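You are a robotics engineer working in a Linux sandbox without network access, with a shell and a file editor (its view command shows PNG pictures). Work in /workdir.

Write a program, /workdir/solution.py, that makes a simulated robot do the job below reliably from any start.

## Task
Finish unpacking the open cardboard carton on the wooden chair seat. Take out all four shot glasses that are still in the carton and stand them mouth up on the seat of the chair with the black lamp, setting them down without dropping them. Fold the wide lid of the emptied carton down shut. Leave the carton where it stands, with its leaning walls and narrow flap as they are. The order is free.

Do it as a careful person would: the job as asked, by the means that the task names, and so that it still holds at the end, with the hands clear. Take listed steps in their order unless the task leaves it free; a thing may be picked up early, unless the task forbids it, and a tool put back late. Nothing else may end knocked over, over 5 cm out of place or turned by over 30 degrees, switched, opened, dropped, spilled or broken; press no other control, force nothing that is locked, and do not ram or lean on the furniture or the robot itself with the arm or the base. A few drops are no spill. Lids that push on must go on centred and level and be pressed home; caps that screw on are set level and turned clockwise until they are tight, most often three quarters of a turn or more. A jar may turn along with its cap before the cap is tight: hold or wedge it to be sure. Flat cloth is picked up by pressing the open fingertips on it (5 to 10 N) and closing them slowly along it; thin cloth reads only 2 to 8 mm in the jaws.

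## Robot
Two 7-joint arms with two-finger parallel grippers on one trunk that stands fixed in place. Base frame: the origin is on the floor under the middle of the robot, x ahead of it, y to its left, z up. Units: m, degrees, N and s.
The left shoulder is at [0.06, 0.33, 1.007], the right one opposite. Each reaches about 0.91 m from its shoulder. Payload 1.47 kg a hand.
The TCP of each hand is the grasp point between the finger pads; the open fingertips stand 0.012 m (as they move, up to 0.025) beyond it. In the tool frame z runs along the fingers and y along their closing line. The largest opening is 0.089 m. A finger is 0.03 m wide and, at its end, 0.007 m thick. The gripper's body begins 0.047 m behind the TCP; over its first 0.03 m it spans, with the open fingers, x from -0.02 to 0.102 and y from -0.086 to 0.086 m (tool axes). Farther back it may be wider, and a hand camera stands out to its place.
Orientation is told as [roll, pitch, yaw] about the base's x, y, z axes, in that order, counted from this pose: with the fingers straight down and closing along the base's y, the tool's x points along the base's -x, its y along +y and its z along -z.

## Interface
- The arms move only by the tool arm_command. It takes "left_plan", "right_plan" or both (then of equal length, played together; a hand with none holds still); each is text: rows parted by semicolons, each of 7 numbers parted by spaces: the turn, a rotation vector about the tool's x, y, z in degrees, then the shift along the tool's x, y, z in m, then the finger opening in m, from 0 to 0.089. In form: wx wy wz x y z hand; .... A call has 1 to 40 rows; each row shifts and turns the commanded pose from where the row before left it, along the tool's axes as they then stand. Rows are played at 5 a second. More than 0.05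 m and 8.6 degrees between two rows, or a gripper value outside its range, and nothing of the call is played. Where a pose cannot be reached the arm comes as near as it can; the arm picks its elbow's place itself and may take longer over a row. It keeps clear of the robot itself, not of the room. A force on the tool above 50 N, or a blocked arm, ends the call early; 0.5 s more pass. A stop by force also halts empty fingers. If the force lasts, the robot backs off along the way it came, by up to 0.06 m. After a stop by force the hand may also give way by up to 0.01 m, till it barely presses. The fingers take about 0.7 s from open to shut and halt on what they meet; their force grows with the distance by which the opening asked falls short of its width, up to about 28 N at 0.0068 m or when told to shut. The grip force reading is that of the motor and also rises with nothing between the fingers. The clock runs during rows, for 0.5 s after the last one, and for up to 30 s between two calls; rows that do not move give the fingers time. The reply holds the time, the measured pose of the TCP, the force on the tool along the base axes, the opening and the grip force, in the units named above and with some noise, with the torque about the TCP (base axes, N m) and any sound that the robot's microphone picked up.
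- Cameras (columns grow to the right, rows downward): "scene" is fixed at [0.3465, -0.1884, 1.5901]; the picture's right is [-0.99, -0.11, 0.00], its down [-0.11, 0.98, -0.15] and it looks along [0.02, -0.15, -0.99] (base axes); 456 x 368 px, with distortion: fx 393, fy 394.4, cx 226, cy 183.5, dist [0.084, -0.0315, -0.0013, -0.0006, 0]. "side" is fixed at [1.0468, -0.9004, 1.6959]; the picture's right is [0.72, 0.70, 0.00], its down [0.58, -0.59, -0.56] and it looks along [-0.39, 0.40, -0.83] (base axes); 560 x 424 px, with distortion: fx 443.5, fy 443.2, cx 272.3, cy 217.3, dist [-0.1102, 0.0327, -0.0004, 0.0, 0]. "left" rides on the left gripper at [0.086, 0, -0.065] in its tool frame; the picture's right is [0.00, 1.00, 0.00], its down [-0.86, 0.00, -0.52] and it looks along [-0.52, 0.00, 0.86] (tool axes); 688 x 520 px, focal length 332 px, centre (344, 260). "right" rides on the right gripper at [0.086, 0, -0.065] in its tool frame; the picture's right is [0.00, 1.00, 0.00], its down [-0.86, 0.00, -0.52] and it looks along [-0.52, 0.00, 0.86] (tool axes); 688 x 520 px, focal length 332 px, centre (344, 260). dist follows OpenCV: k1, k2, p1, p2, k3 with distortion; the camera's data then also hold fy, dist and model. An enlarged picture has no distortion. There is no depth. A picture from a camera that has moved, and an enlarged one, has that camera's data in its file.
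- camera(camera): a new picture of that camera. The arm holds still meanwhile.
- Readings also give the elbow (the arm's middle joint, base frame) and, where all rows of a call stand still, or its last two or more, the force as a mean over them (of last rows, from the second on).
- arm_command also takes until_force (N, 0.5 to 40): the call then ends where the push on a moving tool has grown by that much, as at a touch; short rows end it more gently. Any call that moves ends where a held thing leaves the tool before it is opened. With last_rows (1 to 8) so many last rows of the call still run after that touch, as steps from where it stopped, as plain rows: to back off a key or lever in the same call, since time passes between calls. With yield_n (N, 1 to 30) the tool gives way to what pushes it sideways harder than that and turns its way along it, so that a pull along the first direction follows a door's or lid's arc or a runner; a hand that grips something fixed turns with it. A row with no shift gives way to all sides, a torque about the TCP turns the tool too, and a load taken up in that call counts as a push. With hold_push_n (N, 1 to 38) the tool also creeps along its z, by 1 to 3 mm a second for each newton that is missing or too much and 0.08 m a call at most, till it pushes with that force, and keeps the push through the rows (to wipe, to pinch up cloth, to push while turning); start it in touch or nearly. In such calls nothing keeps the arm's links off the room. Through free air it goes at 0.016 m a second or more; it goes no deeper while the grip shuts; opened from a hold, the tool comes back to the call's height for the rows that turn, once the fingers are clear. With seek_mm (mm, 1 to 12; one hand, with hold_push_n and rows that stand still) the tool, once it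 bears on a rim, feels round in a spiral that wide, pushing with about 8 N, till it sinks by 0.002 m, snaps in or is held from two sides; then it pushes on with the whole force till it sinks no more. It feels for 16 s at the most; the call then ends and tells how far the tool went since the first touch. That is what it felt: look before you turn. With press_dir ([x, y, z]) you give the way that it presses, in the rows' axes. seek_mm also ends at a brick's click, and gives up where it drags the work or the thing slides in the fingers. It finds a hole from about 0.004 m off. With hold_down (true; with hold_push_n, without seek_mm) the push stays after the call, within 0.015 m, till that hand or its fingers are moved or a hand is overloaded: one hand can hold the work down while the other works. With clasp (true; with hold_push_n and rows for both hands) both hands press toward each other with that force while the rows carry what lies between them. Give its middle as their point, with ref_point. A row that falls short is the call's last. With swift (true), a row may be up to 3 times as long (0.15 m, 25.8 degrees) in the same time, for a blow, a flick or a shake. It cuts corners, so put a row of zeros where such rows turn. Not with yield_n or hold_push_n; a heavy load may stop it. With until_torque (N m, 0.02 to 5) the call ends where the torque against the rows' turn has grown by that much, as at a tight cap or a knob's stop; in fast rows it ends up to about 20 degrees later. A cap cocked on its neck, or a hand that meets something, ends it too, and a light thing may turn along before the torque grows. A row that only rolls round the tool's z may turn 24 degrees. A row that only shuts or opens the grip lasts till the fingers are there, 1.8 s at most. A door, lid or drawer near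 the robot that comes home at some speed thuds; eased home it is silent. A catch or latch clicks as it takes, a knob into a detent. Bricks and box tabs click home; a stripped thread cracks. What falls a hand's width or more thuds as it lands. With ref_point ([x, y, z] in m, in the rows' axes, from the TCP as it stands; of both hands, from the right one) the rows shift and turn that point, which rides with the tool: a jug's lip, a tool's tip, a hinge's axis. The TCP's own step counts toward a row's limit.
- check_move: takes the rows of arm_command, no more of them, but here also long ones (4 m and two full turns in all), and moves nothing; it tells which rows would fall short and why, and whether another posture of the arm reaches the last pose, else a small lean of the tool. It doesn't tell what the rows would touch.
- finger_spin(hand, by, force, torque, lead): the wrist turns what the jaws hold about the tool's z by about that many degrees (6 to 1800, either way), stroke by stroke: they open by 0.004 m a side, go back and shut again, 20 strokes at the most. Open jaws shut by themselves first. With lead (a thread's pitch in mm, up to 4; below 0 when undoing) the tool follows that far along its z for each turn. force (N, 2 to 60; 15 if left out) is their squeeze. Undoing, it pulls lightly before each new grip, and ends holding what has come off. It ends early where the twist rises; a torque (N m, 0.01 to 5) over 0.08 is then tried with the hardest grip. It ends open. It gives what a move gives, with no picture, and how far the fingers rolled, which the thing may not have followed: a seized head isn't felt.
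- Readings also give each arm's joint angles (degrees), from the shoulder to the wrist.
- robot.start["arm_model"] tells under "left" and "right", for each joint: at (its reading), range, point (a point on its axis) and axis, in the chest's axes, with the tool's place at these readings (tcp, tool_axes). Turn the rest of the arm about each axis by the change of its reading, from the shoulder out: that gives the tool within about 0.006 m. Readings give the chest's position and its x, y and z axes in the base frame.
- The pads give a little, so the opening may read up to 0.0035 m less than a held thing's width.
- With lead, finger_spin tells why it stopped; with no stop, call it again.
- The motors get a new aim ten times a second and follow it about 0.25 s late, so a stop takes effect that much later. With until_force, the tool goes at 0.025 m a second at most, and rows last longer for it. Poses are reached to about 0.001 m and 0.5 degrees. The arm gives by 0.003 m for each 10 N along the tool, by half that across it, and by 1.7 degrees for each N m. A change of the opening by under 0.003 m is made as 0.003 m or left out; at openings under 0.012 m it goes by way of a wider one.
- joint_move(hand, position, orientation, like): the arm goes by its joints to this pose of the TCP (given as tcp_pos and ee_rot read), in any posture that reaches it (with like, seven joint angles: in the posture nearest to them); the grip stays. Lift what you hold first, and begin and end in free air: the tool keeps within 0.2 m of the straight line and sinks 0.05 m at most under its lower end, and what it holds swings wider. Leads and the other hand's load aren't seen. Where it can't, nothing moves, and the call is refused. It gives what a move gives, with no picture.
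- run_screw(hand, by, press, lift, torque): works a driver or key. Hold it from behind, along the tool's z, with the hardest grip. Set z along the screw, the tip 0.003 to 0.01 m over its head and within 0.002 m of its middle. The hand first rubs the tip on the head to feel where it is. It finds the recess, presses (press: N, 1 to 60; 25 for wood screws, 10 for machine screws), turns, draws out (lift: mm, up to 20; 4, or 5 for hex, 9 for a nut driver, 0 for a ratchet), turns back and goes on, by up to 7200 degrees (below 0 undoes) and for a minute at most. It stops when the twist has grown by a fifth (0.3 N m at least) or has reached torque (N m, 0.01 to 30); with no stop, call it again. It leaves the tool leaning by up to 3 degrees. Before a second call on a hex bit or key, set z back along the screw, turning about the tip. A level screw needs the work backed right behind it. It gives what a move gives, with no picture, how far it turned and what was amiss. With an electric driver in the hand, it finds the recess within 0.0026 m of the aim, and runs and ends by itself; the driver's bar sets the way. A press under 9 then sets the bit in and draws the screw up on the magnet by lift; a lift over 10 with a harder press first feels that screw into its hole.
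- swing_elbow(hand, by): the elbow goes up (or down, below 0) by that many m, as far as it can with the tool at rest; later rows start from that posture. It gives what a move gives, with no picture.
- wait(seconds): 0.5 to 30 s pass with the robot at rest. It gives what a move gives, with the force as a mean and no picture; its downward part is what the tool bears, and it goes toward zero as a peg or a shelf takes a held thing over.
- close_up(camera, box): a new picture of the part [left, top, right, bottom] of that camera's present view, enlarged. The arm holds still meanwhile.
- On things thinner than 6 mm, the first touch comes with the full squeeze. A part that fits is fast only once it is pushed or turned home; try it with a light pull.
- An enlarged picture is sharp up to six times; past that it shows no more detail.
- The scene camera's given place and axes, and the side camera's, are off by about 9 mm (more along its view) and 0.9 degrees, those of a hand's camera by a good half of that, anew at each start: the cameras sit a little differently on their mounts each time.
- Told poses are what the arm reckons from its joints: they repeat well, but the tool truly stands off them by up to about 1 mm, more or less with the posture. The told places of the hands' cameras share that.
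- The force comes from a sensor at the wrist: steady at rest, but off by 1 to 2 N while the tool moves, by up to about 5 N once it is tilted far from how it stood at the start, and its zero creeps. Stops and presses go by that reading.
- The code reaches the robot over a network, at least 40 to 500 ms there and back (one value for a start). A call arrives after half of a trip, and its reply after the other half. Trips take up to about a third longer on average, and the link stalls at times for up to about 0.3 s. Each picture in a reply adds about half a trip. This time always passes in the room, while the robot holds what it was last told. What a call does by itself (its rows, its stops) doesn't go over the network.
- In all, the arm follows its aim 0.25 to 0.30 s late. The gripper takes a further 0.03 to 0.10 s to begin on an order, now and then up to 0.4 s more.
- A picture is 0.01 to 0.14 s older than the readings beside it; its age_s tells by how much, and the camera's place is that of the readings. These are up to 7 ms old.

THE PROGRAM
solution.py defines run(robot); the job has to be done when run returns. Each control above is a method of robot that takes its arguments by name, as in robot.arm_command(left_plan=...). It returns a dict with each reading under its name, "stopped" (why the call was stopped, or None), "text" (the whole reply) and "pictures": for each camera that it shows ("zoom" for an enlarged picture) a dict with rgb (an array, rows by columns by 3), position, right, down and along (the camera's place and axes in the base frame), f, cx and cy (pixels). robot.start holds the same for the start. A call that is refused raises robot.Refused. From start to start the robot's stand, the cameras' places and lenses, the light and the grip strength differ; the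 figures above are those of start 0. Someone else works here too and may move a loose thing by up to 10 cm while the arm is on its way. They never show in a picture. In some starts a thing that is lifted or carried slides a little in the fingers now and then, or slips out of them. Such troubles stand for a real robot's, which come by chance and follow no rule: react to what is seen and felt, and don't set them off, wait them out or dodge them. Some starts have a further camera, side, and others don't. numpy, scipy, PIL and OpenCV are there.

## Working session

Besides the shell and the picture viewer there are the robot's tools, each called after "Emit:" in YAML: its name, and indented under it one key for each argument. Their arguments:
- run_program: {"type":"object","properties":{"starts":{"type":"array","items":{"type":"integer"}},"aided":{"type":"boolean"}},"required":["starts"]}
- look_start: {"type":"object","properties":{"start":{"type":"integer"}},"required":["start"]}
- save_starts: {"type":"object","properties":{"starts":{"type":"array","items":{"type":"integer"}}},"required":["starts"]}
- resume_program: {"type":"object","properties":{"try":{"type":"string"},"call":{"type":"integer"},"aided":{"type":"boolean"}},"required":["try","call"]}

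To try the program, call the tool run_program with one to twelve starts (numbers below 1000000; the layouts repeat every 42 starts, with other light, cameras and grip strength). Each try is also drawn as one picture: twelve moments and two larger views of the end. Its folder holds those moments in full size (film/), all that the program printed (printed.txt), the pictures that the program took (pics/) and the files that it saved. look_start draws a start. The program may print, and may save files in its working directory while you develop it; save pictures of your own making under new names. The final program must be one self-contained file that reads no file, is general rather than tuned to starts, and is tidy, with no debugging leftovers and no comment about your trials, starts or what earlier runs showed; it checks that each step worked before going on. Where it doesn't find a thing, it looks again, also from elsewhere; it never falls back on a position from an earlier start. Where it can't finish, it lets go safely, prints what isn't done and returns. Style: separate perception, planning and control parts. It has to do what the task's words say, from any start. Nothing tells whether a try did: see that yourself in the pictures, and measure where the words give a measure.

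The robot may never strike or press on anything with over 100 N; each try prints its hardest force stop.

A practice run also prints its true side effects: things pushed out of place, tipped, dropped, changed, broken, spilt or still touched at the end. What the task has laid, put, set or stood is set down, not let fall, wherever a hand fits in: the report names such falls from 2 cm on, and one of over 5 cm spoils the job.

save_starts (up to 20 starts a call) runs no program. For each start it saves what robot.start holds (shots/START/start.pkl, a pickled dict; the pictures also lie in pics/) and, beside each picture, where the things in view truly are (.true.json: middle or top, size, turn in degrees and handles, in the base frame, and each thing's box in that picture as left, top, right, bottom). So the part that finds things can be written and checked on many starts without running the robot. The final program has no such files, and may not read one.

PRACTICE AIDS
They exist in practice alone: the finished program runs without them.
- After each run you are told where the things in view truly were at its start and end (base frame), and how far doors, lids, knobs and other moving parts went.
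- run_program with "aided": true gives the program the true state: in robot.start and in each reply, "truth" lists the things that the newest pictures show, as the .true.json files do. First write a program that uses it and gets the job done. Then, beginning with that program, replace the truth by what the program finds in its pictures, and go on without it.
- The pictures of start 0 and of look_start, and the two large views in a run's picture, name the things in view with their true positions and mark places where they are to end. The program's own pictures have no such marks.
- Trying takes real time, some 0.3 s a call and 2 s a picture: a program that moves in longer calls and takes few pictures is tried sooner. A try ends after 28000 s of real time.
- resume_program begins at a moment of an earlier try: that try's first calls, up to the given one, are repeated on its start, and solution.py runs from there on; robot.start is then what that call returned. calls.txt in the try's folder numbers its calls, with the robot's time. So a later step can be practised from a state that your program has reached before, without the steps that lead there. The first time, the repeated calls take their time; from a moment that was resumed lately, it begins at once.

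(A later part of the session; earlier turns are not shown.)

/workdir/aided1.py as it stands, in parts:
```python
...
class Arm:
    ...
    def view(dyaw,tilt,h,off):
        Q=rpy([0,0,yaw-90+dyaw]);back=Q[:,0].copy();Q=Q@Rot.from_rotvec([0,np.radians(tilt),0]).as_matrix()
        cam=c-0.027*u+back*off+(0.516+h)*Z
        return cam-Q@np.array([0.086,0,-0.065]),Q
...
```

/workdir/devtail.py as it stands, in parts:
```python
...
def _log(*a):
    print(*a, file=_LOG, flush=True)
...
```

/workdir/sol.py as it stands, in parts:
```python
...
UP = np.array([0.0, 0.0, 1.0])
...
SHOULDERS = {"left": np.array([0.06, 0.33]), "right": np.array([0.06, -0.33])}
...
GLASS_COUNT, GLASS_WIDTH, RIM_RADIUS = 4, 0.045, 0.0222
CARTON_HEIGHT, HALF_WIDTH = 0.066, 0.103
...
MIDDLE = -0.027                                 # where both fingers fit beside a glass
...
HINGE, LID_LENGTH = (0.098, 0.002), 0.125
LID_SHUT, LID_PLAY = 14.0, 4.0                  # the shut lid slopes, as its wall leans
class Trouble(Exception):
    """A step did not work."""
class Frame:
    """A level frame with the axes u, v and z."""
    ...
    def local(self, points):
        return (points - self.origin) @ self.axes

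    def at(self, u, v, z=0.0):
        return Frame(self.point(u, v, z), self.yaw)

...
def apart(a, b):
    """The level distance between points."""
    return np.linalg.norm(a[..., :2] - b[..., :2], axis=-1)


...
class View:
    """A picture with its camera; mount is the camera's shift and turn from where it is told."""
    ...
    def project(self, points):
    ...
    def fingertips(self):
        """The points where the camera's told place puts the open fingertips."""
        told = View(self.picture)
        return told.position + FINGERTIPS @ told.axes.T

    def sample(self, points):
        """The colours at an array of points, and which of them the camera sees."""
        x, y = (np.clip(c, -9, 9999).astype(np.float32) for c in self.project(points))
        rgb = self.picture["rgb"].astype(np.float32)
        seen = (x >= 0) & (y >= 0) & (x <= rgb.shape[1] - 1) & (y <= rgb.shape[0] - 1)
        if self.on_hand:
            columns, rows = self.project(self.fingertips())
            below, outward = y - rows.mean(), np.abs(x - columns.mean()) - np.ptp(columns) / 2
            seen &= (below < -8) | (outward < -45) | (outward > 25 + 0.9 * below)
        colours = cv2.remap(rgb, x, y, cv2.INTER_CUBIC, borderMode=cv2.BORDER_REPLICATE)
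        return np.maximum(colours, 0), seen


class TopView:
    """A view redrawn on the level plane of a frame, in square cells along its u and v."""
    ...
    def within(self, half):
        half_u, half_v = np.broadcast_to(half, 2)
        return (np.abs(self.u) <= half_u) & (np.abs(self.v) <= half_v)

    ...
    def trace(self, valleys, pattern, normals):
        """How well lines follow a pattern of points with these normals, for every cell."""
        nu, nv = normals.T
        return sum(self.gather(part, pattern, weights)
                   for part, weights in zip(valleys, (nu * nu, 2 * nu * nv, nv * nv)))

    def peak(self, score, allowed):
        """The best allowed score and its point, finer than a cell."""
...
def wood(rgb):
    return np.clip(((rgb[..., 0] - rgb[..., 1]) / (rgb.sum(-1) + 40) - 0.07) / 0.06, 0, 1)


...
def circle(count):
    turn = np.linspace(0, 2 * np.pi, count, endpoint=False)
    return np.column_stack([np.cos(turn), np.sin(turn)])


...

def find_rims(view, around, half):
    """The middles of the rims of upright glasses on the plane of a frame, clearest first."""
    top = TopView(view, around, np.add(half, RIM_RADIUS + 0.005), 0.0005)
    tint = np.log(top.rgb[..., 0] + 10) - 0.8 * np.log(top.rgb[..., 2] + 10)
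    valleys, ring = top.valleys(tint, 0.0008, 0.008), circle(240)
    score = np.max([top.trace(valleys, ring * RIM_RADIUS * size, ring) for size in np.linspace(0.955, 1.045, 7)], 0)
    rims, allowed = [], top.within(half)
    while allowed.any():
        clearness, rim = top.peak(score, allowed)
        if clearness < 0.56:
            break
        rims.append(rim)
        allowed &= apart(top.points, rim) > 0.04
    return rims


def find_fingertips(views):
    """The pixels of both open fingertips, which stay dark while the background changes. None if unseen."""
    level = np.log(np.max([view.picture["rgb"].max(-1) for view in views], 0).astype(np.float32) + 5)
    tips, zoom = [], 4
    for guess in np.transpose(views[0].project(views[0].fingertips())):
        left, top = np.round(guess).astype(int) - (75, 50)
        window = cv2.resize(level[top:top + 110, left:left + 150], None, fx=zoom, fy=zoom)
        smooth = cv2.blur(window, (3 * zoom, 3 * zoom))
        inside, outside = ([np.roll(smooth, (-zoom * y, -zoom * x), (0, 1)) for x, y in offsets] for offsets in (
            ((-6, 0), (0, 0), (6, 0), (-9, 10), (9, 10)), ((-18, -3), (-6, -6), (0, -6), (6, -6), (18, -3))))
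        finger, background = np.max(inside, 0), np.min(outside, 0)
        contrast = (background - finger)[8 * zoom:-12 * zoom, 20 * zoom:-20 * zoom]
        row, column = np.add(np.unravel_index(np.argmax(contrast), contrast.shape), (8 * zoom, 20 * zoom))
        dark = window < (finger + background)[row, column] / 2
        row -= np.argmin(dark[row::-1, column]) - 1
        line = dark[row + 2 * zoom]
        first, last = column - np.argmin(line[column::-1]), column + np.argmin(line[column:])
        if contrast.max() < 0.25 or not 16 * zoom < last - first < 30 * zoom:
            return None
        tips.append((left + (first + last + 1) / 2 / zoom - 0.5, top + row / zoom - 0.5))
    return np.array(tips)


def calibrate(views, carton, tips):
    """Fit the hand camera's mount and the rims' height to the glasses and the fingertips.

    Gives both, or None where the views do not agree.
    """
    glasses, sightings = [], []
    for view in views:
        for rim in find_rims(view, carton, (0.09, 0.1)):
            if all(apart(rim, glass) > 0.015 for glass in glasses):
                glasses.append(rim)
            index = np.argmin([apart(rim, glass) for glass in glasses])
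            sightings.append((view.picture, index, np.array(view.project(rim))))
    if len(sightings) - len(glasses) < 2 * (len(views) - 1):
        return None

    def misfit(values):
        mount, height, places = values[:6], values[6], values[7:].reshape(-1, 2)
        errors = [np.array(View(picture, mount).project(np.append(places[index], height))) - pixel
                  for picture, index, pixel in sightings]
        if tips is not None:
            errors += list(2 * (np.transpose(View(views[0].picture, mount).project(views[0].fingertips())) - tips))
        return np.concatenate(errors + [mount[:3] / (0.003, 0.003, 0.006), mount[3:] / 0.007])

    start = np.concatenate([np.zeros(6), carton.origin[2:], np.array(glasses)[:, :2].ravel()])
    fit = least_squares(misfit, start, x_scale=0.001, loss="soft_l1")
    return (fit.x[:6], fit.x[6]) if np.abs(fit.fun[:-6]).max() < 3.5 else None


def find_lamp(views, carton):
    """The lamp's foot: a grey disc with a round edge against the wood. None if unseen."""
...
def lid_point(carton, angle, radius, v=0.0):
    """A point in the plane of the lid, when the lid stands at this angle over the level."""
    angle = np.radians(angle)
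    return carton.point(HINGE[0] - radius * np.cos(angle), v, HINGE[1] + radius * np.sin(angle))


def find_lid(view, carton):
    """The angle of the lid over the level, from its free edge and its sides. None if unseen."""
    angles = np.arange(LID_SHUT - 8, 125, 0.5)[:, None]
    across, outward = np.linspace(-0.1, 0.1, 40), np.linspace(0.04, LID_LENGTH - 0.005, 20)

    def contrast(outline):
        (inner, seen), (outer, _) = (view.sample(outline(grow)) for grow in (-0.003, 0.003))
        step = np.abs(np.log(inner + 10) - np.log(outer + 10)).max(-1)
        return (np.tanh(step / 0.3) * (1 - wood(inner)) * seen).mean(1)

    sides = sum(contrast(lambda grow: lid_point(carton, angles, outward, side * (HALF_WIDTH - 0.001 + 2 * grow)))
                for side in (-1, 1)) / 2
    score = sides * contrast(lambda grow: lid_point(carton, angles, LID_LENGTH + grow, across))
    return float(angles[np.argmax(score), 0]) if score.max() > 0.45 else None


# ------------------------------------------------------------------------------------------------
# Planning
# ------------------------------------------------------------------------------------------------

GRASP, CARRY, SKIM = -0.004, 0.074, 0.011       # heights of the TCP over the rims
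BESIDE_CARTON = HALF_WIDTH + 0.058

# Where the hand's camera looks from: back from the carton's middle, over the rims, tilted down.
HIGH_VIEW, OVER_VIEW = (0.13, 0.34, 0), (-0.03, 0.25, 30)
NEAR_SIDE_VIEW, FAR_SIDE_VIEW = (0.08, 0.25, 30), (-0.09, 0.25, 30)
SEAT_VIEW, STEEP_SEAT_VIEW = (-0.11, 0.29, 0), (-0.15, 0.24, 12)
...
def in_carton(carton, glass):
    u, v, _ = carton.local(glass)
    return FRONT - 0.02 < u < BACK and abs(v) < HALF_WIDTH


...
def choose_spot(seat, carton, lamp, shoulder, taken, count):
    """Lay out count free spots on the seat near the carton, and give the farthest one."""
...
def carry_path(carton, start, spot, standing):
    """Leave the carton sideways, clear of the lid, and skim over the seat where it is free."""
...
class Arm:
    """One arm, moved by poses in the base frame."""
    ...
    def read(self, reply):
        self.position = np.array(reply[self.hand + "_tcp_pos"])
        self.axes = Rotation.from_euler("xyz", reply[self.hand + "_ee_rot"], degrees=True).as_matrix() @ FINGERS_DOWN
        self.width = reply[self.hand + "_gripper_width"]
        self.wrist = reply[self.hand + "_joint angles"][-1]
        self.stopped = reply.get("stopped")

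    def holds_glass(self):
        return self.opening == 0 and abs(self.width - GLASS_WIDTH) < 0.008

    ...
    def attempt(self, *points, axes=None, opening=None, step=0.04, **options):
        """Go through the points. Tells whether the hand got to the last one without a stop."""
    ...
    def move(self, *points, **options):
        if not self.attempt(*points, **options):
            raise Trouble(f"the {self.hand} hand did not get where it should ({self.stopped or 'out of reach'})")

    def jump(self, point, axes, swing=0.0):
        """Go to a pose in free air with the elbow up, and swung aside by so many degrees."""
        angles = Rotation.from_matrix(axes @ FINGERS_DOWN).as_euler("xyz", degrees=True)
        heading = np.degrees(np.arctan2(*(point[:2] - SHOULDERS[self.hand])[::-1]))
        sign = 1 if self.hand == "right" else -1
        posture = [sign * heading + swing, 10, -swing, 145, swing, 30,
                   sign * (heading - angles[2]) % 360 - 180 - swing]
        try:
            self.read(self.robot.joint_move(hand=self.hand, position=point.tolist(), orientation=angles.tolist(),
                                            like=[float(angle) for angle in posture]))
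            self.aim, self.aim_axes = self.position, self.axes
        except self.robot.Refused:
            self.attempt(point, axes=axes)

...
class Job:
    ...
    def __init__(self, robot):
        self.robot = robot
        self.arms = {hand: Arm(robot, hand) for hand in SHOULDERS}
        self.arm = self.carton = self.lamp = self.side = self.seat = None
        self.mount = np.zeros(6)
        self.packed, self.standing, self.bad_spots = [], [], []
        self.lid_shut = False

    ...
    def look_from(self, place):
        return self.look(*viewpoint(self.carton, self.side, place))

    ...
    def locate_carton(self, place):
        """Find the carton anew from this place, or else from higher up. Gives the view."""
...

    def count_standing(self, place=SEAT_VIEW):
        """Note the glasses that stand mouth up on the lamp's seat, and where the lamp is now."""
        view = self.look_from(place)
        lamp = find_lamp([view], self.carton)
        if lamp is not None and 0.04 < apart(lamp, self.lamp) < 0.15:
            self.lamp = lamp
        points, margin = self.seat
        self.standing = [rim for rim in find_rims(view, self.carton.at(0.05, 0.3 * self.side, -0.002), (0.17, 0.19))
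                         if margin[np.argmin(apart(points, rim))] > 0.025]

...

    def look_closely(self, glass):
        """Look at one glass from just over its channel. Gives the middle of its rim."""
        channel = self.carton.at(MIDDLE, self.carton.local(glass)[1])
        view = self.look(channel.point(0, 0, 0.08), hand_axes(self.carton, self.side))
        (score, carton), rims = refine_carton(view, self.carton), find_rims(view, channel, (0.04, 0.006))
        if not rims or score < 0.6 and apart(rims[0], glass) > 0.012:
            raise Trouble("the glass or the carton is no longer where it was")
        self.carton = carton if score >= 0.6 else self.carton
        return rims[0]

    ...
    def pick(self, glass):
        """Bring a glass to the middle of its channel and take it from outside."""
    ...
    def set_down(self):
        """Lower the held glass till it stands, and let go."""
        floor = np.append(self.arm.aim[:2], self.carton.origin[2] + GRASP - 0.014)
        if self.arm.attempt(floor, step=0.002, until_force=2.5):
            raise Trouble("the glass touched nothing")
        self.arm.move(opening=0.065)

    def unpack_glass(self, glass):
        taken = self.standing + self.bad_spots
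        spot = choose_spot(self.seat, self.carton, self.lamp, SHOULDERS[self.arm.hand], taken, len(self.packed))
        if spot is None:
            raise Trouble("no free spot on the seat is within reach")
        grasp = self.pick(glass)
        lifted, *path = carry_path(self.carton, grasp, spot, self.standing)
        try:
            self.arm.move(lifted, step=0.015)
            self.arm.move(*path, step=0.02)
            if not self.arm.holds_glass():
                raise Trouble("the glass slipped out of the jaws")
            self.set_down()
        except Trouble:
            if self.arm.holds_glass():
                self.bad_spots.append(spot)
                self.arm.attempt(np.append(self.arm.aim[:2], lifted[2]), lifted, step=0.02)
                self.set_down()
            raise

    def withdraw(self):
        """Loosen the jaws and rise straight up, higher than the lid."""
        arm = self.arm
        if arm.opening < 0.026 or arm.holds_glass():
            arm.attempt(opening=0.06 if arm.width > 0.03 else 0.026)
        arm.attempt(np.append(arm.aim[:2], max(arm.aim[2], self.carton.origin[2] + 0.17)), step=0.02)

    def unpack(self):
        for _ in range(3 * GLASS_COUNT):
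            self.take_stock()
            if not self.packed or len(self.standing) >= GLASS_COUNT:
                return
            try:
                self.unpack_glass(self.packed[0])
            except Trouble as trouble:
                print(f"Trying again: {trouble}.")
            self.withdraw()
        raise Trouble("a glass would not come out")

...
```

View /workdir/view/l305.png

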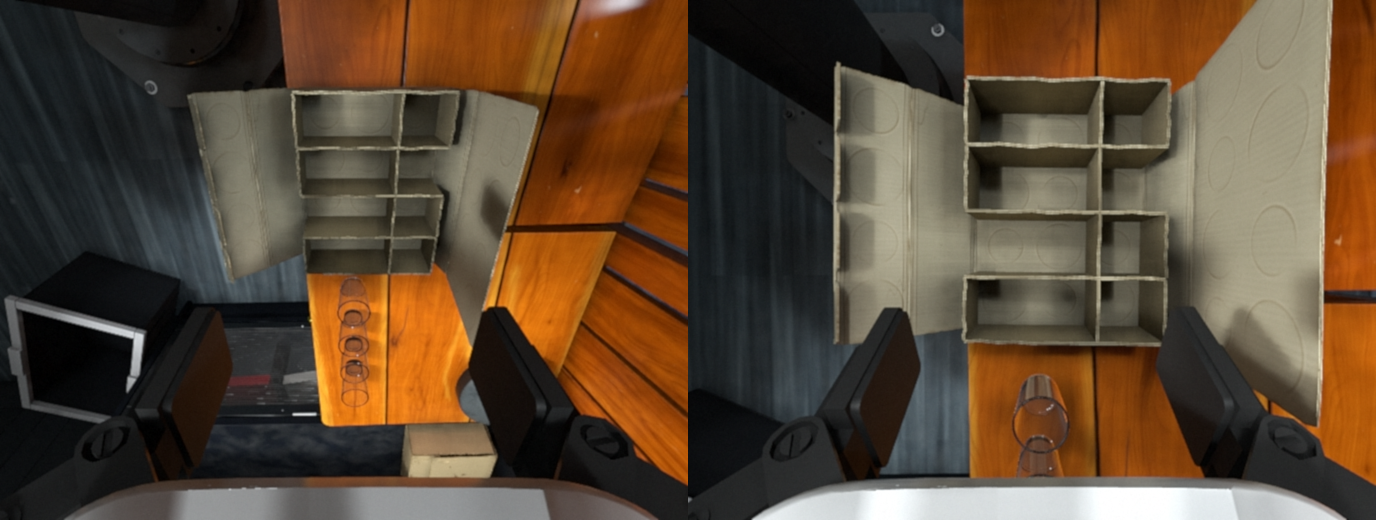

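```bash
cd /workdir && cat > lidset.py <<'EOF'
import re,glob,pickle,numpy as np,sol
from sol import *
def cases():
    out=[]
    for d in sorted(glob.glob('runs/014_*')+glob.glob('runs/02[0-9]_*')):
        try: L=open(d+'/log.txt').read().split('\n')
        except: continue
        mount=None;carton=None;inlid=False;folded=False;n=None
        for l in L:
            m=re.search(r'calibrate \[\[(.*?)\], ([\d.]+)',l)
            if m: mount=np.array(m.group(1).split(),float)
            m=re.search(r'find_carton F\(\[(.*?)\],(.*?)\)',l)
            if m and not infold: carton=Frame(np.array(m.group(1).split(),float),float(m.group(2)))
            if l.startswith('=='):
                inlid='lid_angle' in l; infold='fold_lid' in l
                folded|=infold
            m=re.search(r'#(\d+) camera',l)
            if m and inlid:
                out.append((d[5:],int(m.group(1)),View(pickle.load(open(f'{d}/c{int(m.group(1)):03d}.pkl','rb')),mount),carton,folded))
    return out
EOF
cat > t29.py <<'EOF'
from lidset import *
def parts(view, carton):
    angles = np.arange(LID_SHUT - 8, 125, 0.5)[:, None]
    across, outward = np.linspace(-0.1, 0.1, 40), np.linspace(0.04, LID_LENGTH - 0.005, 20)
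    def contrast(outline):
        (inner, seen), (outer, _) = (view.sample(outline(grow)) for grow in (-0.003, 0.003))
        step = np.abs(np.log(inner + 10) - np.log(outer + 10)).max(-1)
        return (np.tanh(step / 0.3) * (1 - wood(inner)) * seen).mean(1)
    s=[contrast(lambda grow: lid_point(carton, angles, outward, side * (HALF_WIDTH - 0.001 + 2 * grow))) for side in (-1, 1)]
    e=contrast(lambda grow: lid_point(carton, angles, LID_LENGTH + grow, across))
    sc=(s[0]+s[1])/2*e;i=sc.argmax();a=angles[:,0]
    return a[i],sc[i],s[0][i],s[1][i],e[i],sc[np.abs(a-a[i])>12].max()
for d,n,v,c,f in cases():
    print(d,n,f,np.round(parts(v,c),2))
EOF
python t29.py
```

```text
014_start11 108 False [87.    0.62  0.56  1.    0.79  0.31]
014_start11 117 True [13.    0.95  0.98  1.    0.96  0.07]
014_start13 108 False [87.    0.5   0.35  1.    0.73  0.33]
014_start13 117 True [16.    0.98  1.    1.    0.98  0.09]
014_start14 108 False [87.    0.62  0.54  1.    0.8   0.29]
014_start14 117 True [13.5   0.94  0.98  1.    0.95  0.06]
014_start15 138 False [87.    0.97  0.99  1.    0.97  0.32]
014_start15 147 True [13.    0.97  1.    1.    0.97  0.06]
014_start16 114 False [87.    0.85  0.94  1.    0.87  0.34]
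014_start16 123 True [14.5   0.98  1.    1.    0.98  0.07]
014_start17 108 False [87.    0.84  0.84  1.    0.91  0.3 ]
014_start17 117 True [16.    0.94  0.99  1.    0.94  0.07]
014_start18 108 False [86.5   0.98  0.96  1.    1.    0.31]
014_start18 117 True [15.5   0.95  1.    1.    0.95  0.06]
014_start19 108 False [87.    0.64  0.6   1.    0.81  0.31]
014_start19 117 True [13.5   0.98  1.    1.    0.98  0.06]
014_start20 108 False [87.    0.86  0.94  1.    0.89  0.32]
014_start20 117 True [14.    0.95  0.99  1.    0.96  0.07]
014_start21 108 False [87.    0.64  0.58  1.    0.81  0.31]
014_start21 117 True [15.5   0.96  1.    1.    0.96  0.1 ]
014_start27 116 False [87.    0.63  0.59  1.    0.79  0.3 ]
014_start27 125 True [13.    0.96  1.    1.    0.96  0.06]
014_start28 108 False [87.5   0.61  0.54  1.    0.8   0.31]
014_start28 117 True [15.5   0.96  0.98  1.    0.97  0.08]
020_start1234 109 False [87.    0.77  0.8   1.    0.86  0.31]
020_start1234 120 True [16.    0.96  1.    1.    0.97  0.06]
020_start15 112 False [86.5   0.95  0.99  1.    0.95  0.31]
020_start15 123 True [12.    0.99  0.99  1.    1.    0.12]
020_start24 109 False [87.    0.96  0.97  1.    0.98  0.32]
020_start24 120 True [14.    0.95  0.98  1.    0.96  0.06]
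020_start30 108 False [87.    0.65  0.59  1.    0.82  0.3 ]
020_start30 119 True [14.    0.93  0.98  1.    0.94  0.05]
020_start305 108 False [8.8e+01 3.7e-01 6.0e-02 1.0e+00 7.0e-01 3.0e-01]
020_start305 110 False [86.    0.35  0.34  0.49  0.85  0.11]
020_start305 112 False [87.    0.42  0.19  1.    0.7   0.29]
020_start33 109 False [87.    0.71  0.69  1.    0.84  0.32]
020_start33 120 True [15.    0.94  0.98  1.    0.95  0.07]
020_start37 108 False [87.    0.77  0.79  1.    0.86  0.31]
020_start37 119 True [14.    0.95  0.98  1.    0.96  0.06]
020_start41 109 False [87.    0.93  0.98  1.    0.94  0.3 ]
020_start41 120 True [12.5   0.94  0.98  1.    0.95  0.07]
020_start54321 112 False [87.    0.71  0.75  1.    0.82  0.29]
020_start54321 123 True [12.5   0.98  0.97  1.    0.99  0.06]
020_start57 112 False [87.    0.45  0.26  1.    0.72  0.31]
020_start57 123 True [15.5   0.96  0.98  1.    0.97  0.06]
020_start7777 108 False [87.    0.65  0.7   1.    0.77  0.31]
020_start7777 119 True [14.    0.96  1.    1.    0.96  0.05]
020_start999001 108 False [86.5   0.78  0.89  1.    0.83  0.32]
020_start999001 119 True [17.5   0.94  0.99  1.    0.95  0.06]
```

```bash
cd /workdir && cat > t30.py <<'EOF'
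from lidset import *
def read(view,x,y):
    x, y = (np.clip(c, -9, 9999).astype(np.float32) for c in (x,y))
    rgb = view.picture["rgb"].astype(np.float32)
    seen = (x >= 0) & (y >= 0) & (x <= rgb.shape[1] - 1) & (y <= rgb.shape[0] - 1)
    columns, rows = view.project(view.fingertips())
    below, outward = y - rows.mean(), np.abs(x - columns.mean()) - np.ptp(columns) / 2
    seen &= (below < -8) | (outward < -45) | (outward > 25 + 0.9 * below)
    return np.maximum(cv2.remap(rgb, x, y, cv2.INTER_CUBIC, borderMode=cv2.BORDER_REPLICATE),0), seen
def parts(view, carton, gaps=(2,5)):
    angles = np.arange(LID_SHUT - 10, 125, 0.5)[:, None]
    middle = np.array(view.project(lid_point(carton, angles, LID_LENGTH / 2)))
    outward = np.linspace(0.04, LID_LENGTH, 30)
    sc=[]
    for radius, v in ((LID_LENGTH, np.linspace(-0.1, 0.1, 40)), (outward, -0.102), (outward, 0.102)):
        line = np.array(view.project(lid_point(carton, angles, radius, v)))
        dx, dy = line[..., -1:] - line[..., :1]
        normal = np.array([-dy, dx]) / np.hypot(dx, dy)
        normal *= np.sign((normal * (line - middle)).sum(0))
        t=0
        for gap in gaps:
            (inner, seen), (outer, seen2) = (read(view,*(line + g * normal)) for g in (-gap, gap))
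            step = np.abs(np.log(inner + 10) - np.log(outer + 10)).max(-1)
            t=t+(np.tanh(step / 0.5) * (1 - wood(inner)) * seen).sum(1)/(seen.sum(1)+2)
        sc.append(t/len(gaps))
    s=sc[0]*(sc[1]+sc[2])/2
    i=s.argmax();a=angles[:,0]
    w=np.maximum(s-0.7*s[i],0)*(np.abs(a-a[i])<10)
    return a[i],(w*a).sum()/w.sum(),s[i],sc[1][i],sc[2][i],sc[0][i],s[np.abs(a-a[i])>14].max()
np.set_printoptions(suppress=True)
C=cases()
for gaps in ((2,5),(4,),(3,6)):
    print(gaps)
    for f in (False,True):
        R=np.array([parts(v,c,gaps) for d,n,v,c,ff in C if ff==f])
        print(f,'\n',np.round(R.min(0),2),'\n',np.round(R.mean(0),2),'\n',np.round(R.max(0),2))
EOF
python t30.py
```

```text
(2, 5)Traceback (most recent call last):
  File "/workdir/t30.py", line 35, in <module>
    R=np.array([parts(v,c,gaps) for d,n,v,c,ff in C if ff==f])
                ~~~~~^^^^^^^^^^
  File "/workdir/t30.py", line 19, in parts
    normal *= np.sign((normal * (line - middle)).sum(0))
ValueError: non-broadcastable output operand with shape (2,242,1) doesn't match the broadcast shape (2,242,40)
```

```bash
cd /workdir && sed -i 's/normal \*= np.sign/normal = normal * np.sign/' t30.py && python t30.py
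```

```text
(2, 5)
False 
 [86.   85.92  0.38  0.3   0.46  0.83  0.04] 
 [87.13 87.02  0.61  0.75  0.63  0.89  0.11] 
 [88.   88.04  0.78  0.88  0.94  0.93  0.15]
True 
 [10.5  11.39  0.38  0.49  0.44  0.73  0.26] 
 [13.98 13.07  0.56  0.79  0.6   0.81  0.27] 
 [15.5  14.88  0.68  0.9   0.87  0.9   0.28]
(4,)
False 
 [86.   86.02  0.55  0.34  0.4   0.87  0.05] 
 [87.21 87.23  0.76  0.81  0.87  0.91  0.14] 
 [88.5  88.38  0.83  0.9   0.94  0.94  0.2 ]
True 
 [13.5  12.82  0.63  0.83  0.69  0.8   0.27] 
 [14.96 14.16  0.69  0.88  0.77  0.84  0.28] 
 [17.5  15.38  0.76  0.93  0.87  0.91  0.28]
(3, 6)
False 
 [86.   85.86  0.53  0.3   0.53  0.85  0.06] 
 [87.29 87.1   0.71  0.8   0.79  0.9   0.13] 
 [88.5  88.22  0.82  0.9   0.94  0.94  0.17]
True 
 [11.   12.03  0.6   0.75  0.55  0.79  0.27] 
 [14.   13.44  0.68  0.86  0.77  0.83  0.28] 
 [16.5  14.92  0.75  0.92  0.85  0.92  0.28]
```

```bash
cd /workdir && python - <<'EOF'
s=open('sol.py').read()
def rep(a,b):
    global s
    assert s.count(a)==1,(s.count(a),a)
    s=s.replace(a,b)
rep('''    def sample(self, points):
        """The colours at an array of points, and which of them the camera sees."""
        x, y = (np.clip(c, -9, 9999).astype(np.float32) for c in self.project(points))
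''','''    def sample(self, points):
        return self.colours(self.project(points))

    def colours(self, pixels):
        """The colours at an array of pixels, and which of them show the room."""
        x, y = np.clip(pixels, -9, 9999).astype(np.float32)
''')
a=s.index('def find_lid'); b=s.index('# ----',a)
s=s[:a]+'''def find_lid(view, carton):
    """The angle of the lid over the level, from its free edge and its sides. None if unseen."""
    angles = np.arange(LID_SHUT - 10, 125, 0.5)

    def pixels(radius, v):
        return np.array(view.project(lid_point(carton, angles[:, None], radius, v)))

    def contrast(edge):
        dx, dy = edge[..., -1:] - edge[..., :1]
        normal = np.array([-dy, dx]) / np.hypot(dx, dy)
        outward = 4 * normal * np.sign((normal * (edge - pixels(LID_LENGTH / 2, 0.0))).sum(0))
        (inner, seen), (outer, _) = view.colours(edge - outward), view.colours(edge + outward)
        step = np.abs(np.log(inner + 10) - np.log(outer + 10)).max(-1)
        return (np.tanh(step / 0.5) * (1 - wood(inner)) * seen).sum(1) / (seen.sum(1) + 2)

    sides = [contrast(pixels(np.linspace(0.04, LID_LENGTH, 30), side * (HALF_WIDTH - 0.001))) for side in (-1, 1)]
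    score = np.mean(sides, 0) * contrast(pixels(LID_LENGTH, np.linspace(-0.1, 0.1, 40)))
    if score.max() < 0.35:
        return None
    weights = np.maximum(score - 0.7 * score.max(), 0) * (np.abs(angles - angles[np.argmax(score)]) < 10)
    return float(np.average(angles, weights=weights))


'''+s[b:]
open('sol.py','w').write(s)
EOF
python - <<'EOF'
import os; os.chdir('/workdir')
from lidset import *
print([ (int(f),round(find_lid(v,c),1)) for d,n,v,c,f in cases()])
EOF
echo spot; grep -h spot_carton runs/014_*/log.txt runs/020_*/log.txt | awk '{print $2}' | sort | head -4 | tr '\n' ' '
echo; echo fingertips none; grep -c "find_fingertips None" runs/014_*/log.txt runs/020_*/log.txt | grep -v ":0"
echo calib; grep -c "calibrate" runs/014_*/log.txt runs/020_*/log.txt | grep -v ":1"
echo dividers; grep -h -B4 "dividers \[0\.[0-6]" runs/014_*/log.txt runs/020_*/log.txt | grep -E "dividers \[0\.[0-6]|==" | cut -c1-60 | paste - - | head -40
echo z; grep -h calibrate runs/020_*/log.txt | awk '{print $NF}' | tr '\n' ' '
echo; grep -h " J " runs/020_start{15,57,54321}/log.txt | python -c "
import sys,re,numpy as np
J=np.array([eval(re.search(r' J (\[.*?\])',l).group(1)) for l in sys.stdin if ' r ' in l[:16]]);print(J.min(0),J.max(0))"; grep -c "reach" runs/020_*/log.txt | grep -v ":0"; grep -c "wait" runs/020_*/log.txt | tr '\n' ' '
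```

```text
[(0, 87.4), (1, 13.6), (0, 87.2), (1, 14.7), (0, 87.2), (1, 13.6), (0, 87.6), (1, 12.8), (0, 87.3), (1, 14.2), (0, 87.3), (1, 14.8), (0, 86.7), (1, 15.0), (0, 87.2), (1, 14.4), (0, 87.2), (1, 13.7), (0, 87.1), (1, 14.4), (0, 87.3), (1, 13.4), (0, 87.3), (1, 14.0), (0, 87.6), (1, 15.4), (0, 86.7), (1, 14.5), (0, 87.2), (1, 14.2), (0, 87.2), (1, 14.1), (0, 88.4), (0, 86.0), (0, 87.4), (0, 87.4), (1, 14.1), (0, 87.1), (1, 13.6), (0, 87.6), (1, 13.2), (0, 87.3), (1, 14.7), (0, 87.5), (1, 14.4), (0, 87.2), (1, 14.3), (0, 86.7), (1, 14.7)]
spot
[1.297, [1.428, [1.445, [1.449, 
fingertips none
calib
dividers
      dividers [0.656, F([0.4301 0.0501 0.516 ],44.0)]	== pick [[ 0.4137 -0.0073  0.5151]]
== look_closely [[ 0.4137 -0.0073  0.5151]]	      dividers [0.657, F([0.4344 0.0473 0.5151],44.5)]
== look_closely [[0.4333 0.0099 0.5151]]	      dividers [0.610, F([0.4352 0.0473 0.5151],44.5)]
== fold_lid [86.500]	      dividers [0.549, F([0.4348 0.0478 0.5151],44.5)]
      dividers [0.690, F([0.4647 0.0129 0.516 ],43.5)]	== look_closely [[ 0.4676 -0.0263  0.5164]]
      dividers [0.693, F([0.4694 0.0114 0.5164],44.0)]	== fold_lid [86.500]
      dividers [0.684, F([0.4697 0.0116 0.5164],44.0)]	== pick [[ 0.4125 -0.0059  0.516 ]]
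== look_closely [[ 0.4125 -0.0059  0.516 ]]	      dividers [0.626, F([0.4324 0.0486 0.516 ],44.0)]
== look_closely [[0.4309 0.0112 0.516 ]]	      dividers [0.628, F([0.4326 0.0486 0.516 ],44.5)]
== pick [[0.4154 0.0684 0.516 ]]	== look_closely [[0.4154 0.0684 0.516 ]]
      dividers [0.618, F([0.4327 0.0492 0.516 ],44.0)]	== look_closely [[0.3955 0.0488 0.516 ]]
      dividers [0.572, F([0.4321 0.0489 0.516 ],44.0)]	== fold_lid [86.500]
      dividers [0.636, F([0.4332 0.0494 0.516 ],44.0)]	== fold_lid [87.000]
      dividers [0.677, F([0.4327 0.0464 0.5156],44.0)]	      dividers [0.658, F([0.4696 0.0118 0.516 ],43.5)]
== pick [[ 0.4491 -0.0437  0.5164]]	== look_closely [[ 0.4491 -0.0437  0.5164]]
      dividers [0.698, F([0.4698 0.0114 0.5164],44.0)]	== fold_lid [86.500]
      dividers [0.686, F([0.4697 0.0127 0.5159],44.0)]	== pick [[ 0.4132 -0.0086  0.5157]]
== look_closely [[ 0.4132 -0.0086  0.5157]]	      dividers [0.679, F([0.4331 0.047  0.5157],44.0)]
== look_closely [[0.4318 0.0094 0.5157]]	      dividers [0.666, F([0.4335 0.0466 0.5157],44.0)]
== pick [[0.4156 0.0658 0.5157]]	== look_closely [[0.4156 0.0658 0.5157]]
      dividers [0.626, F([0.4334 0.0468 0.5157],44.0)]	== fold_lid [86.500]
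      dividers [0.610, F([0.4684 0.0148 0.5162],44.5)]	== look_closely [[ 0.391  -0.2467  0.516 ]]
      dividers [0.699, F([ 0.3887 -0.2723  0.516 ],-1.0)]	== look_closely [[ 0.3622 -0.2461  0.516 ]]
      dividers [0.686, F([ 0.389  -0.2728  0.516 ],-1.0)]	== fold_lid [86.500]
      dividers [0.677, F([0.434  0.0489 0.5154],44.0)]	== look_closely [[ 0.4144 -0.0085  0.5165]]
      dividers [0.692, F([0.4343 0.0471 0.5165],44.0)]	== look_closely [[0.4329 0.0097 0.5165]]
      dividers [0.695, F([0.4343 0.0472 0.5165],44.0)]	== look_closely [[0.4318 0.0104 0.5161]]
      dividers [0.632, F([0.4332 0.0484 0.5161],44.0)]	== pick [[0.4153 0.0668 0.5161]]
== look_closely [[0.4153 0.0668 0.5161]]	      dividers [0.645, F([0.4342 0.0475 0.5161],44.0)]
== look_closely [[0.3969 0.0472 0.5161]]	      dividers [0.672, F([0.4329 0.0481 0.5161],44.0)]
== fold_lid [86.500]	      dividers [0.687, F([0.4336 0.0481 0.5161],44.0)]
== fold_lid [86.500]	      dividers [0.624, F([0.4695 0.0134 0.5163],44.0)]
== pick [[0.4156 0.0671 0.5178]]	== look_closely [[0.4156 0.0671 0.5178]]
      dividers [0.696, F([0.4319 0.0481 0.5178],44.0)]	== look_closely [[0.3945 0.048  0.5178]]
      dividers [0.668, F([0.4318 0.0485 0.5178],44.0)]	== pick [[0.3417 0.0674 0.5178]]
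== look_closely [[0.3417 0.0674 0.5178]]	      dividers [0.656, F([0.4312 0.0486 0.5178],44.5)]
== look_closely [[0.3586 0.0839 0.5178]]	      dividers [0.678, F([0.4309 0.0491 0.5178],44.5)]
== fold_lid [86.000]	      dividers [0.649, F([0.434  0.048  0.5178],44.0)]
z
0.516] 0.516] 0.515] 0.517] 0.515] 0.516] 0.516] 0.515] 0.516] 0.516] 0.516] 0.518] 
[ -69.6  -10.   -35.6  118.4  -42.6  -25.3 -169.4] [ 23.9  61.7  45.1 163.3  86.3  40.9 -41.8]
runs/020_start1234/log.txt:1 runs/020_start15/log.txt:0 runs/020_start24/log.txt:1 runs/020_start30/log.txt:0 runs/020_start305/log.txt:0 runs/020_start33/log.txt:1 runs/020_start37/log.txt:0 runs/020_start41/log.txt:1 runs/020_start54321/log.txt:0 runs/020_start57/log.txt:0 runs/020_start7777/log.txt:0 runs/020_start999001/log.txt:0 
```

```bash
cd /workdir && cat > t31.py <<'EOF'
import re,glob,pickle,numpy as np,sys
from sol import *
from multiprocessing import Pool
def rims(view, around, half):
    top = TopView(view, around, np.add(half, RIM_RADIUS + 0.005), 0.0005)
    tint = np.log(top.rgb[..., 0] + 10) - 0.8 * np.log(top.rgb[..., 2] + 10)
    valleys, ring = top.valleys(tint, 0.0008, 0.008), circle(240)
    score = np.max([top.trace(valleys, ring * RIM_RADIUS * size, ring) for size in np.linspace(0.955, 1.045, 7)], 0)
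    out, allowed = [], top.within(half)
    while allowed.any() and len(out)<5:
        c, rim = top.peak(score, allowed)
        out.append(c); allowed &= apart(top.points, rim) > 0.04
    return out
def one(d):
    L=open(d+'/log.txt').read().split('\n');res={'stand':[[],[]],'pack':[[],[]],'close':[[],[]]};kind=None
    for l in L:
        m=re.search(r'calibrate \[\[(.*?)\], ([\d.]+)',l)
        if m: mount=np.array(m.group(1).split(),float);carton.origin[2]=float(m.group(2))
        m=re.search(r'find_carton F\(\[(.*?)\],(.*?)\)',l)
        if m: carton=Frame(np.array(m.group(1).split(),float),float(m.group(2)))
        if '== count_standing' in l: kind='stand'
        if '== count_packed' in l: kind='pack'
        m=re.search(r'== look_closely \[\[(.*?)\]',l)
        if m: kind='close';g=np.array(m.group(1).split(),float)
        m=re.search(r'#(\d+) camera',l)
        if m: n=int(m.group(1))
        if 'find_rims' in l and kind:
            k=l.count('[')-1
            v=View(pickle.load(open(f'{d}/c{n:03d}.pkl','rb')),mount)
            s={'stand':lambda:rims(v,carton.at(0.05,-0.3,-0.002),(0.17,0.19)),'pack':lambda:rims(v,carton,(0.1,HALF_WIDTH)),'close':lambda:rims(v,carton.at(MIDDLE,carton.local(g)[1]),(0.04,0.006))}[kind]()
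            res[kind][0]+=s[:k];res[kind][1]+=s[k:]
    return d[5:],{k:(round(min(a),2),len(a),round(max(b+[0]),2)) for k,(a,b) in res.items()}
if __name__=='__main__':
    cv2.setNumThreads(1)
    for r in Pool(4).imap(one,sorted(sum((glob.glob(p) for p in sys.argv[1:]),[]))): print(r)
EOF
nproc; time python t31.py 'runs/020_*' 'runs/014_*'
```

```text
2
('014_start11', {'stand': (0.62, 10, 0.47), 'pack': (0.73, 10, 0.38), 'close': (0.85, 8, 0.28)})
('014_start13', {'stand': (0.61, 10, 0.47), 'pack': (0.7, 10, 0.38), 'close': (0.85, 8, 0.33)})
('014_start14', {'stand': (0.69, 10, 0.49), 'pack': (0.75, 10, 0.35), 'close': (0.76, 8, 0.27)})
('014_start15', {'stand': (0.58, 10, 0.48), 'pack': (0.77, 18, 0.4), 'close': (0.89, 10, 0.29)})
('014_start16', {'stand': (0.74, 12, 0.48), 'pack': (0.61, 12, 0.38), 'close': (0.84, 8, 0.3)})
('014_start17', {'stand': (0.7, 10, 0.47), 'pack': (0.77, 10, 0.38), 'close': (0.9, 8, 0.33)})
('014_start18', {'stand': (0.74, 10, 0.47), 'pack': (0.82, 10, 0.37), 'close': (0.85, 8, 0.31)})
('014_start19', {'stand': (0.67, 10, 0.48), 'pack': (0.8, 10, 0.4), 'close': (0.84, 8, 0.34)})
('014_start20', {'stand': (0.68, 10, 0.48), 'pack': (0.69, 10, 0.43), 'close': (0.82, 8, 0.36)})
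('014_start21', {'stand': (0.61, 10, 0.48), 'pack': (0.81, 10, 0.37), 'close': (0.81, 8, 0.33)})
('014_start27', {'stand': (0.69, 10, 0.45), 'pack': (0.73, 10, 0.4), 'close': (0.78, 9, 0.34)})
('014_start28', {'stand': (0.62, 10, 0.46), 'pack': (0.82, 10, 0.38), 'close': (0.82, 8, 0.34)})
('020_start1234', {'stand': (0.73, 10, 0.5), 'pack': (0.71, 10, 0.39), 'close': (0.83, 8, 0.32)})
('020_start15', {'stand': (0.64, 10, 0.46), 'pack': (0.83, 10, 0.38), 'close': (0.88, 8, 0.32)})
('020_start24', {'stand': (0.69, 10, 0.44), 'pack': (0.63, 10, 0.35), 'close': (0.84, 8, 0.28)})
('020_start30', {'stand': (0.75, 10, 0.46), 'pack': (0.7, 10, 0.37), 'close': (0.76, 8, 0.3)})
('020_start305', {'stand': (0.72, 10, 0.45), 'pack': (0.65, 10, 0.36), 'close': (0.8, 8, 0.3)})
('020_start33', {'stand': (0.61, 10, 0.46), 'pack': (0.77, 10, 0.39), 'close': (0.86, 8, 0.32)})
('020_start37', {'stand': (0.65, 10, 0.44), 'pack': (0.81, 10, 0.4), 'close': (0.88, 8, 0.31)})
('020_start41', {'stand': (0.73, 10, 0.53), 'pack': (0.71, 10, 0.38), 'close': (0.79, 8, 0.36)})
('020_start54321', {'stand': (0.68, 10, 0.47), 'pack': (0.71, 10, 0.37), 'close': (0.85, 8, 0.28)})
('020_start57', {'stand': (0.6, 10, 0.49), 'pack': (0.65, 10, 0.39), 'close': (0.81, 8, 0.35)})
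('020_start7777', {'stand': (0.66, 10, 0.47), 'pack': (0.61, 10, 0.36), 'close': (0.81, 8, 0.3)})
('020_start999001', {'stand': (0.72, 10, 0.48), 'pack': (0.71, 10, 0.41), 'close': (0.81, 8, 0.34)})
real	0m52.328s
user	1m40.806s
sys	0m1.434s
```

```bash
cd /workdir && python - <<'EOF'
import re,glob,numpy as np
out=[]
for d in sorted(glob.glob('runs/014_*')+glob.glob('runs/020_*')):
    L=[l for l in open(d+'/log.txt')]
    row=[]
    for i,l in enumerate(L):
        if l.startswith('== set_down'):
            P=lambda l:eval(re.search(r'(\[.*?\])',l).group(1))
            W=lambda l:float(re.search(r' w ([\d.]+)',l).group(1))
            prev=[x for x in L[:i] if ' arm_c ' in x]
            row.append((round((P(L[i+1])[2]-P(prev[-3])[2])*1000,1),round((W(L[i+1])-W(prev[-3]))*1000,1)))
    print(d[5:],row)
EOF
```

```text
014_start11 [(-1.9, 0.0), (-1.9, 0.0), (-2.1, 0.0), (-2.4, 0.0)]
014_start13 [(-1.8, 0.0), (-1.9, 0.0), (-1.7, 0.0), (-1.8, 0.0)]
014_start14 [(-2.1, 0.0), (-2.0, 0.0), (-2.3, 0.0), (-2.1, 0.0)]
014_start15 [(-78.2, 0.0), (-77.9, 0.0), (-2.5, 0.0), (-1.9, 0.0), (-2.0, 0.0), (-1.9, 0.0)]
014_start16 [(-2.2, 0.0), (-2.2, 0.0), (-1.8, 0.0), (-2.4, 0.0)]
014_start17 [(-2.0, 0.0), (-2.2, 0.0), (-1.9, 0.0), (-1.9, 0.0)]
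014_start18 [(1.4, 0.0), (-1.9, 0.0), (-1.9, 0.0), (-2.2, 0.0)]
014_start19 [(-2.1, 0.0), (-2.2, 0.0), (-2.1, 0.0), (-1.9, 0.0)]
014_start20 [(-2.1, 0.0), (-1.7, 0.0), (-1.8, 0.0), (-2.0, 0.0)]
014_start21 [(-1.8, 0.0), (-2.1, 0.0), (-1.9, -0.3), (-2.0, 0.0)]
014_start27 [(-1.7, 0.0), (-1.4, 0.0), (-2.1, 0.0), (-2.1, 0.0)]
014_start28 [(-2.0, 0.0), (-2.1, 0.0), (-2.1, 0.0), (-1.9, 0.0)]
020_start1234 [(-1.8, 0.0), (-2.1, 0.0), (-2.2, 0.0), (-2.0, 0.0)]
020_start15 [(-1.9, 0.0), (-2.2, 0.0), (-2.1, 0.0), (-2.3, 0.0)]
020_start24 [(-1.9, 0.0), (-2.0, 0.0), (-2.3, 0.0), (-2.1, 0.0)]
020_start30 [(-1.9, 0.0), (-2.0, 0.0), (-2.3, 0.0), (-1.9, 0.0)]
020_start305 [(-2.2, 0.0), (-2.1, 0.0), (-1.9, 0.0), (-2.1, 0.0)]
020_start33 [(-2.0, 0.0), (-2.3, 0.0), (-2.0, 0.0), (-1.8, 0.0)]
020_start37 [(-1.9, 0.0), (-1.9, 0.0), (-2.1, 0.0), (-1.9, 0.0)]
020_start41 [(-2.4, 0.0), (-2.0, 0.0), (-2.2, 0.0), (-2.1, 0.0)]
020_start54321 [(-1.9, 0.0), (-1.9, 0.0), (-1.8, 0.0), (-2.1, 0.0)]
020_start57 [(-1.9, 0.0), (-2.3, 0.0), (-2.1, 0.0), (-2.1, 0.0)]
020_start7777 [(-1.9, 0.0), (-2.1, 0.0), (-2.1, 0.0), (-2.1, 0.0)]
020_start999001 [(-2.0, 0.0), (-2.0, 0.0), (-1.9, 0.0), (-2.2, 0.0)]
```

```bash
cd /workdir && sed -n 52,72p runs/014_start18/log.txt | cut -c1-250
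```

```text
  #22 arm_c r 46.4 [0.3709, -0.3491, 0.5186] [-0.2, 0.0, -91.0] F [0.3, -0.2, 0.4] w 0.0259 0.0 []
  #23 arm_c r 48.4 [0.3708, -0.3492, 0.5186] [-0.2, 0.0, -91.0] F [0.4, -0.2, 0.5] w 0.0147 0.0 []
  #24 arm_c r 50.7 [0.3396, -0.348, 0.5193] [-0.2, -0.1, -91.0] F [0.8, 0.1, 0.2] w 0.0147 0.1 []
  #25 arm_c r 51.8 [0.3438, -0.3479, 0.5193] [-0.3, 0.0, -91.0] F [0.2, 0.0, -0.1] w 0.0259 0.2 []
  #26 arm_c r 53.1 [0.3429, -0.3485, 0.5543] [-0.2, -0.1, -91.0] F [0.5, 0.3, 0.1] w 0.0259 0.1 []
== look_closely [[ 0.3607 -0.3486  0.5167]]
  #27 arm_c r 54.9 [0.3609, -0.3483, 0.5964] [0.3, 0.0, -90.9] F [0.6, 0.0, -0.1] w 0.0888 0.1 []
  #28 camera right
      dividers [0.833, F([ 0.3887 -0.2719  0.5167],-1.0)]
     find_rims [[ 0.3631 -0.3474  0.5167]]
  #29 arm_c r 56.7 [0.3628, -0.3469, 0.5478] [0.2, 0.0, -90.9] F [0.6, 0.0, -0.2] w 0.0595 0.2 []
  #30 arm_c r 58.8 [0.3627, -0.3474, 0.5126] [0.2, 0.0, -90.9] F [0.1, 0.2, -0.2] w 0.0595 0.1 []
  #31 arm_c r 60.7 [0.3628, -0.3477, 0.5127] [0.2, 0.0, -90.9] F [0.2, 0.3, -0.2] w 0.0451 27.9 []
  #32 arm_c r 62.7 [0.3633, -0.347, 0.5911] [0.1, 0.0, -90.9] F [0.7, 0.1, -0.7] w 0.0451 28.3 []
  #33 arm_c r 67.4 [0.3713, -0.6248, 0.5273] [-0.3, -0.3, -91.4] F [0.4, 0.0, -0.4] w 0.0451 27.8 []
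== set_down []
  #34 arm_c r 69.7 [0.3709, -0.6252, 0.5141] [-0.3, -0.3, -91.4] F [0.5, 0.2, -0.5] w 0.0451 27.9 []
  #35 arm_c r 70.8 [0.371, -0.6251, 0.5142] [-0.3, -0.3, -91.4] F [0.6, 0.2, -0.1] w 0.0648 0.0 []
== withdraw []
  #36 arm_c r 73.0 [0.3733, -0.6242, 0.6293] [-0.1, -0.5, -91.9] F [0.1, 0.1, 0.2] w 0.0648 0.0 []
== take_stock []
```

```bash
cd /workdir && python - <<'EOF'
s=open('sol.py').read()
def rep(a,b):
    global s
    assert s.count(a)==1,(s.count(a),a)
    s=s.replace(a,b)
rep('def find_rims(view, around, half):','def find_rims(view, around, half, least=0.52):')
rep('if clearness < 0.56:','if clearness < least:')
rep('for rim in find_rims(view, carton, (0.09, 0.1)):','for rim in find_rims(view, carton, (0.09, 0.1), least=0.56):')
rep('''def find_fingertips(views):''','''def merge(known, seen):
    """The known glasses, and those of the seen ones that are new."""
    return known + [glass for glass in seen if all(apart(glass, other) > 0.03 for other in known)]


def find_fingertips(views):''')
rep('self.packed, self.standing, self.bad_spots = [], [], []','self.packed, self.standing, self.used_spots = [], [], []')
a=s.index('    def count_standing'); b=s.index('    def look_closely')
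s=s[:a]+'''    def look_at_seat(self, place):
        """Gives the glasses that stand mouth up on the lamp's seat, and notes where the lamp is now."""
        view = self.look_from(place)
        lamp = find_lamp([view], self.carton)
        if lamp is not None and 0.04 < apart(lamp, self.lamp) < 0.15:
            self.lamp = lamp
        points, margin = self.seat
        rims = find_rims(view, self.carton.at(0.05, 0.3 * self.side, -0.002), (0.17, 0.19), least=0.56)
        return [rim for rim in rims if margin[np.argmin(apart(points, rim))] > 0.025]

    def look_into_carton(self, place):
        """Gives the glasses that stand in the carton."""
        view = self.locate_carton(place)
        return [rim for rim in find_rims(view, self.carton, (0.1, HALF_WIDTH)) if in_carton(self.carton, rim)]

    def take_stock(self):
        """Count all glasses, and look again from elsewhere while one is missing."""
        self.standing, self.packed = [], []
        for seat_place, carton_place in zip((SEAT_VIEW, STEEP_SEAT_VIEW, FAR_SIDE_VIEW),
                                            (OVER_VIEW, NEAR_SIDE_VIEW, FAR_SIDE_VIEW)):
            self.standing = merge(self.standing, self.look_at_seat(seat_place))
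            self.packed = merge(self.packed, self.look_into_carton(carton_place))
            if len(self.standing) + len(self.packed) >= GLASS_COUNT:
                return

'''+s[b:]
rep('''        if self.arm.attempt(floor, step=0.002, until_force=2.5):
''','''        self.arm.attempt(floor, step=0.002, until_force=2.5)
        if not self.arm.stopped:
''')
a=s.index('    def unpack_glass'); b=s.index('    def withdraw')
s=s[:a]+'''    def unpack_glass(self, glass):
        """Move one glass to the seat; if it can't be set down there, put it back."""
        taken = merge(self.standing, self.used_spots)
        spot = choose_spot(self.seat, self.carton, self.lamp, SHOULDERS[self.arm.hand], taken, len(self.packed))
        if spot is None:
            raise Trouble("no free spot on the seat is within reach")
        grasp = self.pick(glass)
        lifted, *path = carry_path(self.carton, grasp, spot, taken)
        try:
            self.arm.carry(lifted, step=0.015)
            self.arm.carry(*path, step=0.02)
            self.set_down()
        except Trouble:
            if self.arm.holds_glass():
                self.used_spots.append(spot)
                self.arm.attempt(np.append(self.arm.aim[:2], lifted[2]), lifted, step=0.02)
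                self.set_down()
            raise
        self.used_spots.append(spot)

'''+s[b:]
rep('''    def jump(self''','''    def carry(self, *points, step):
        self.move(*points, step=step)
        if not self.holds_glass():
            raise Trouble("the glass slipped out of the jaws")

    def jump(self''')
rep('''        for _ in range(3 * GLASS_COUNT):
            self.take_stock()
            if not self.packed or len(self.standing) >= GLASS_COUNT:
                return
            try:
                self.unpack_glass(self.packed[0])
''','''        """Take out the glasses, those nearest to the lamp's seat first."""
        for _ in range(3 * GLASS_COUNT):
            self.take_stock()
            if not self.packed:
                return
            try:
                self.unpack_glass(max(self.packed, key=lambda glass: self.side * self.carton.local(glass)[1]))
''')
open('sol.py','w').write(s)
EOF
cat > sliptest.py <<'EOF'

_carry = Arm.carry
_count = [0]
def _slip(self, *points, step):
    _count[0] += 1
    k = _count[0]
    def drop():
        self.attempt(opening=0.056); self.attempt(self.aim + 0.07 * UP); self.attempt(opening=0.0); _log("INJECTED")
        raise Trouble("injected")
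    if k == 1:
        self.attempt(self.aim + 0.03 * UP); drop()
    if k == 3:
        self.attempt(points[0], points[1], points[1] * 0.55 + points[2] * 0.45, step=step); drop()
    _carry(self, *points, step=step)
Arm.carry = _slip
EOF
cat sol.py devtail.py sliptest.py > solution.py
```

```text
(no output)
```

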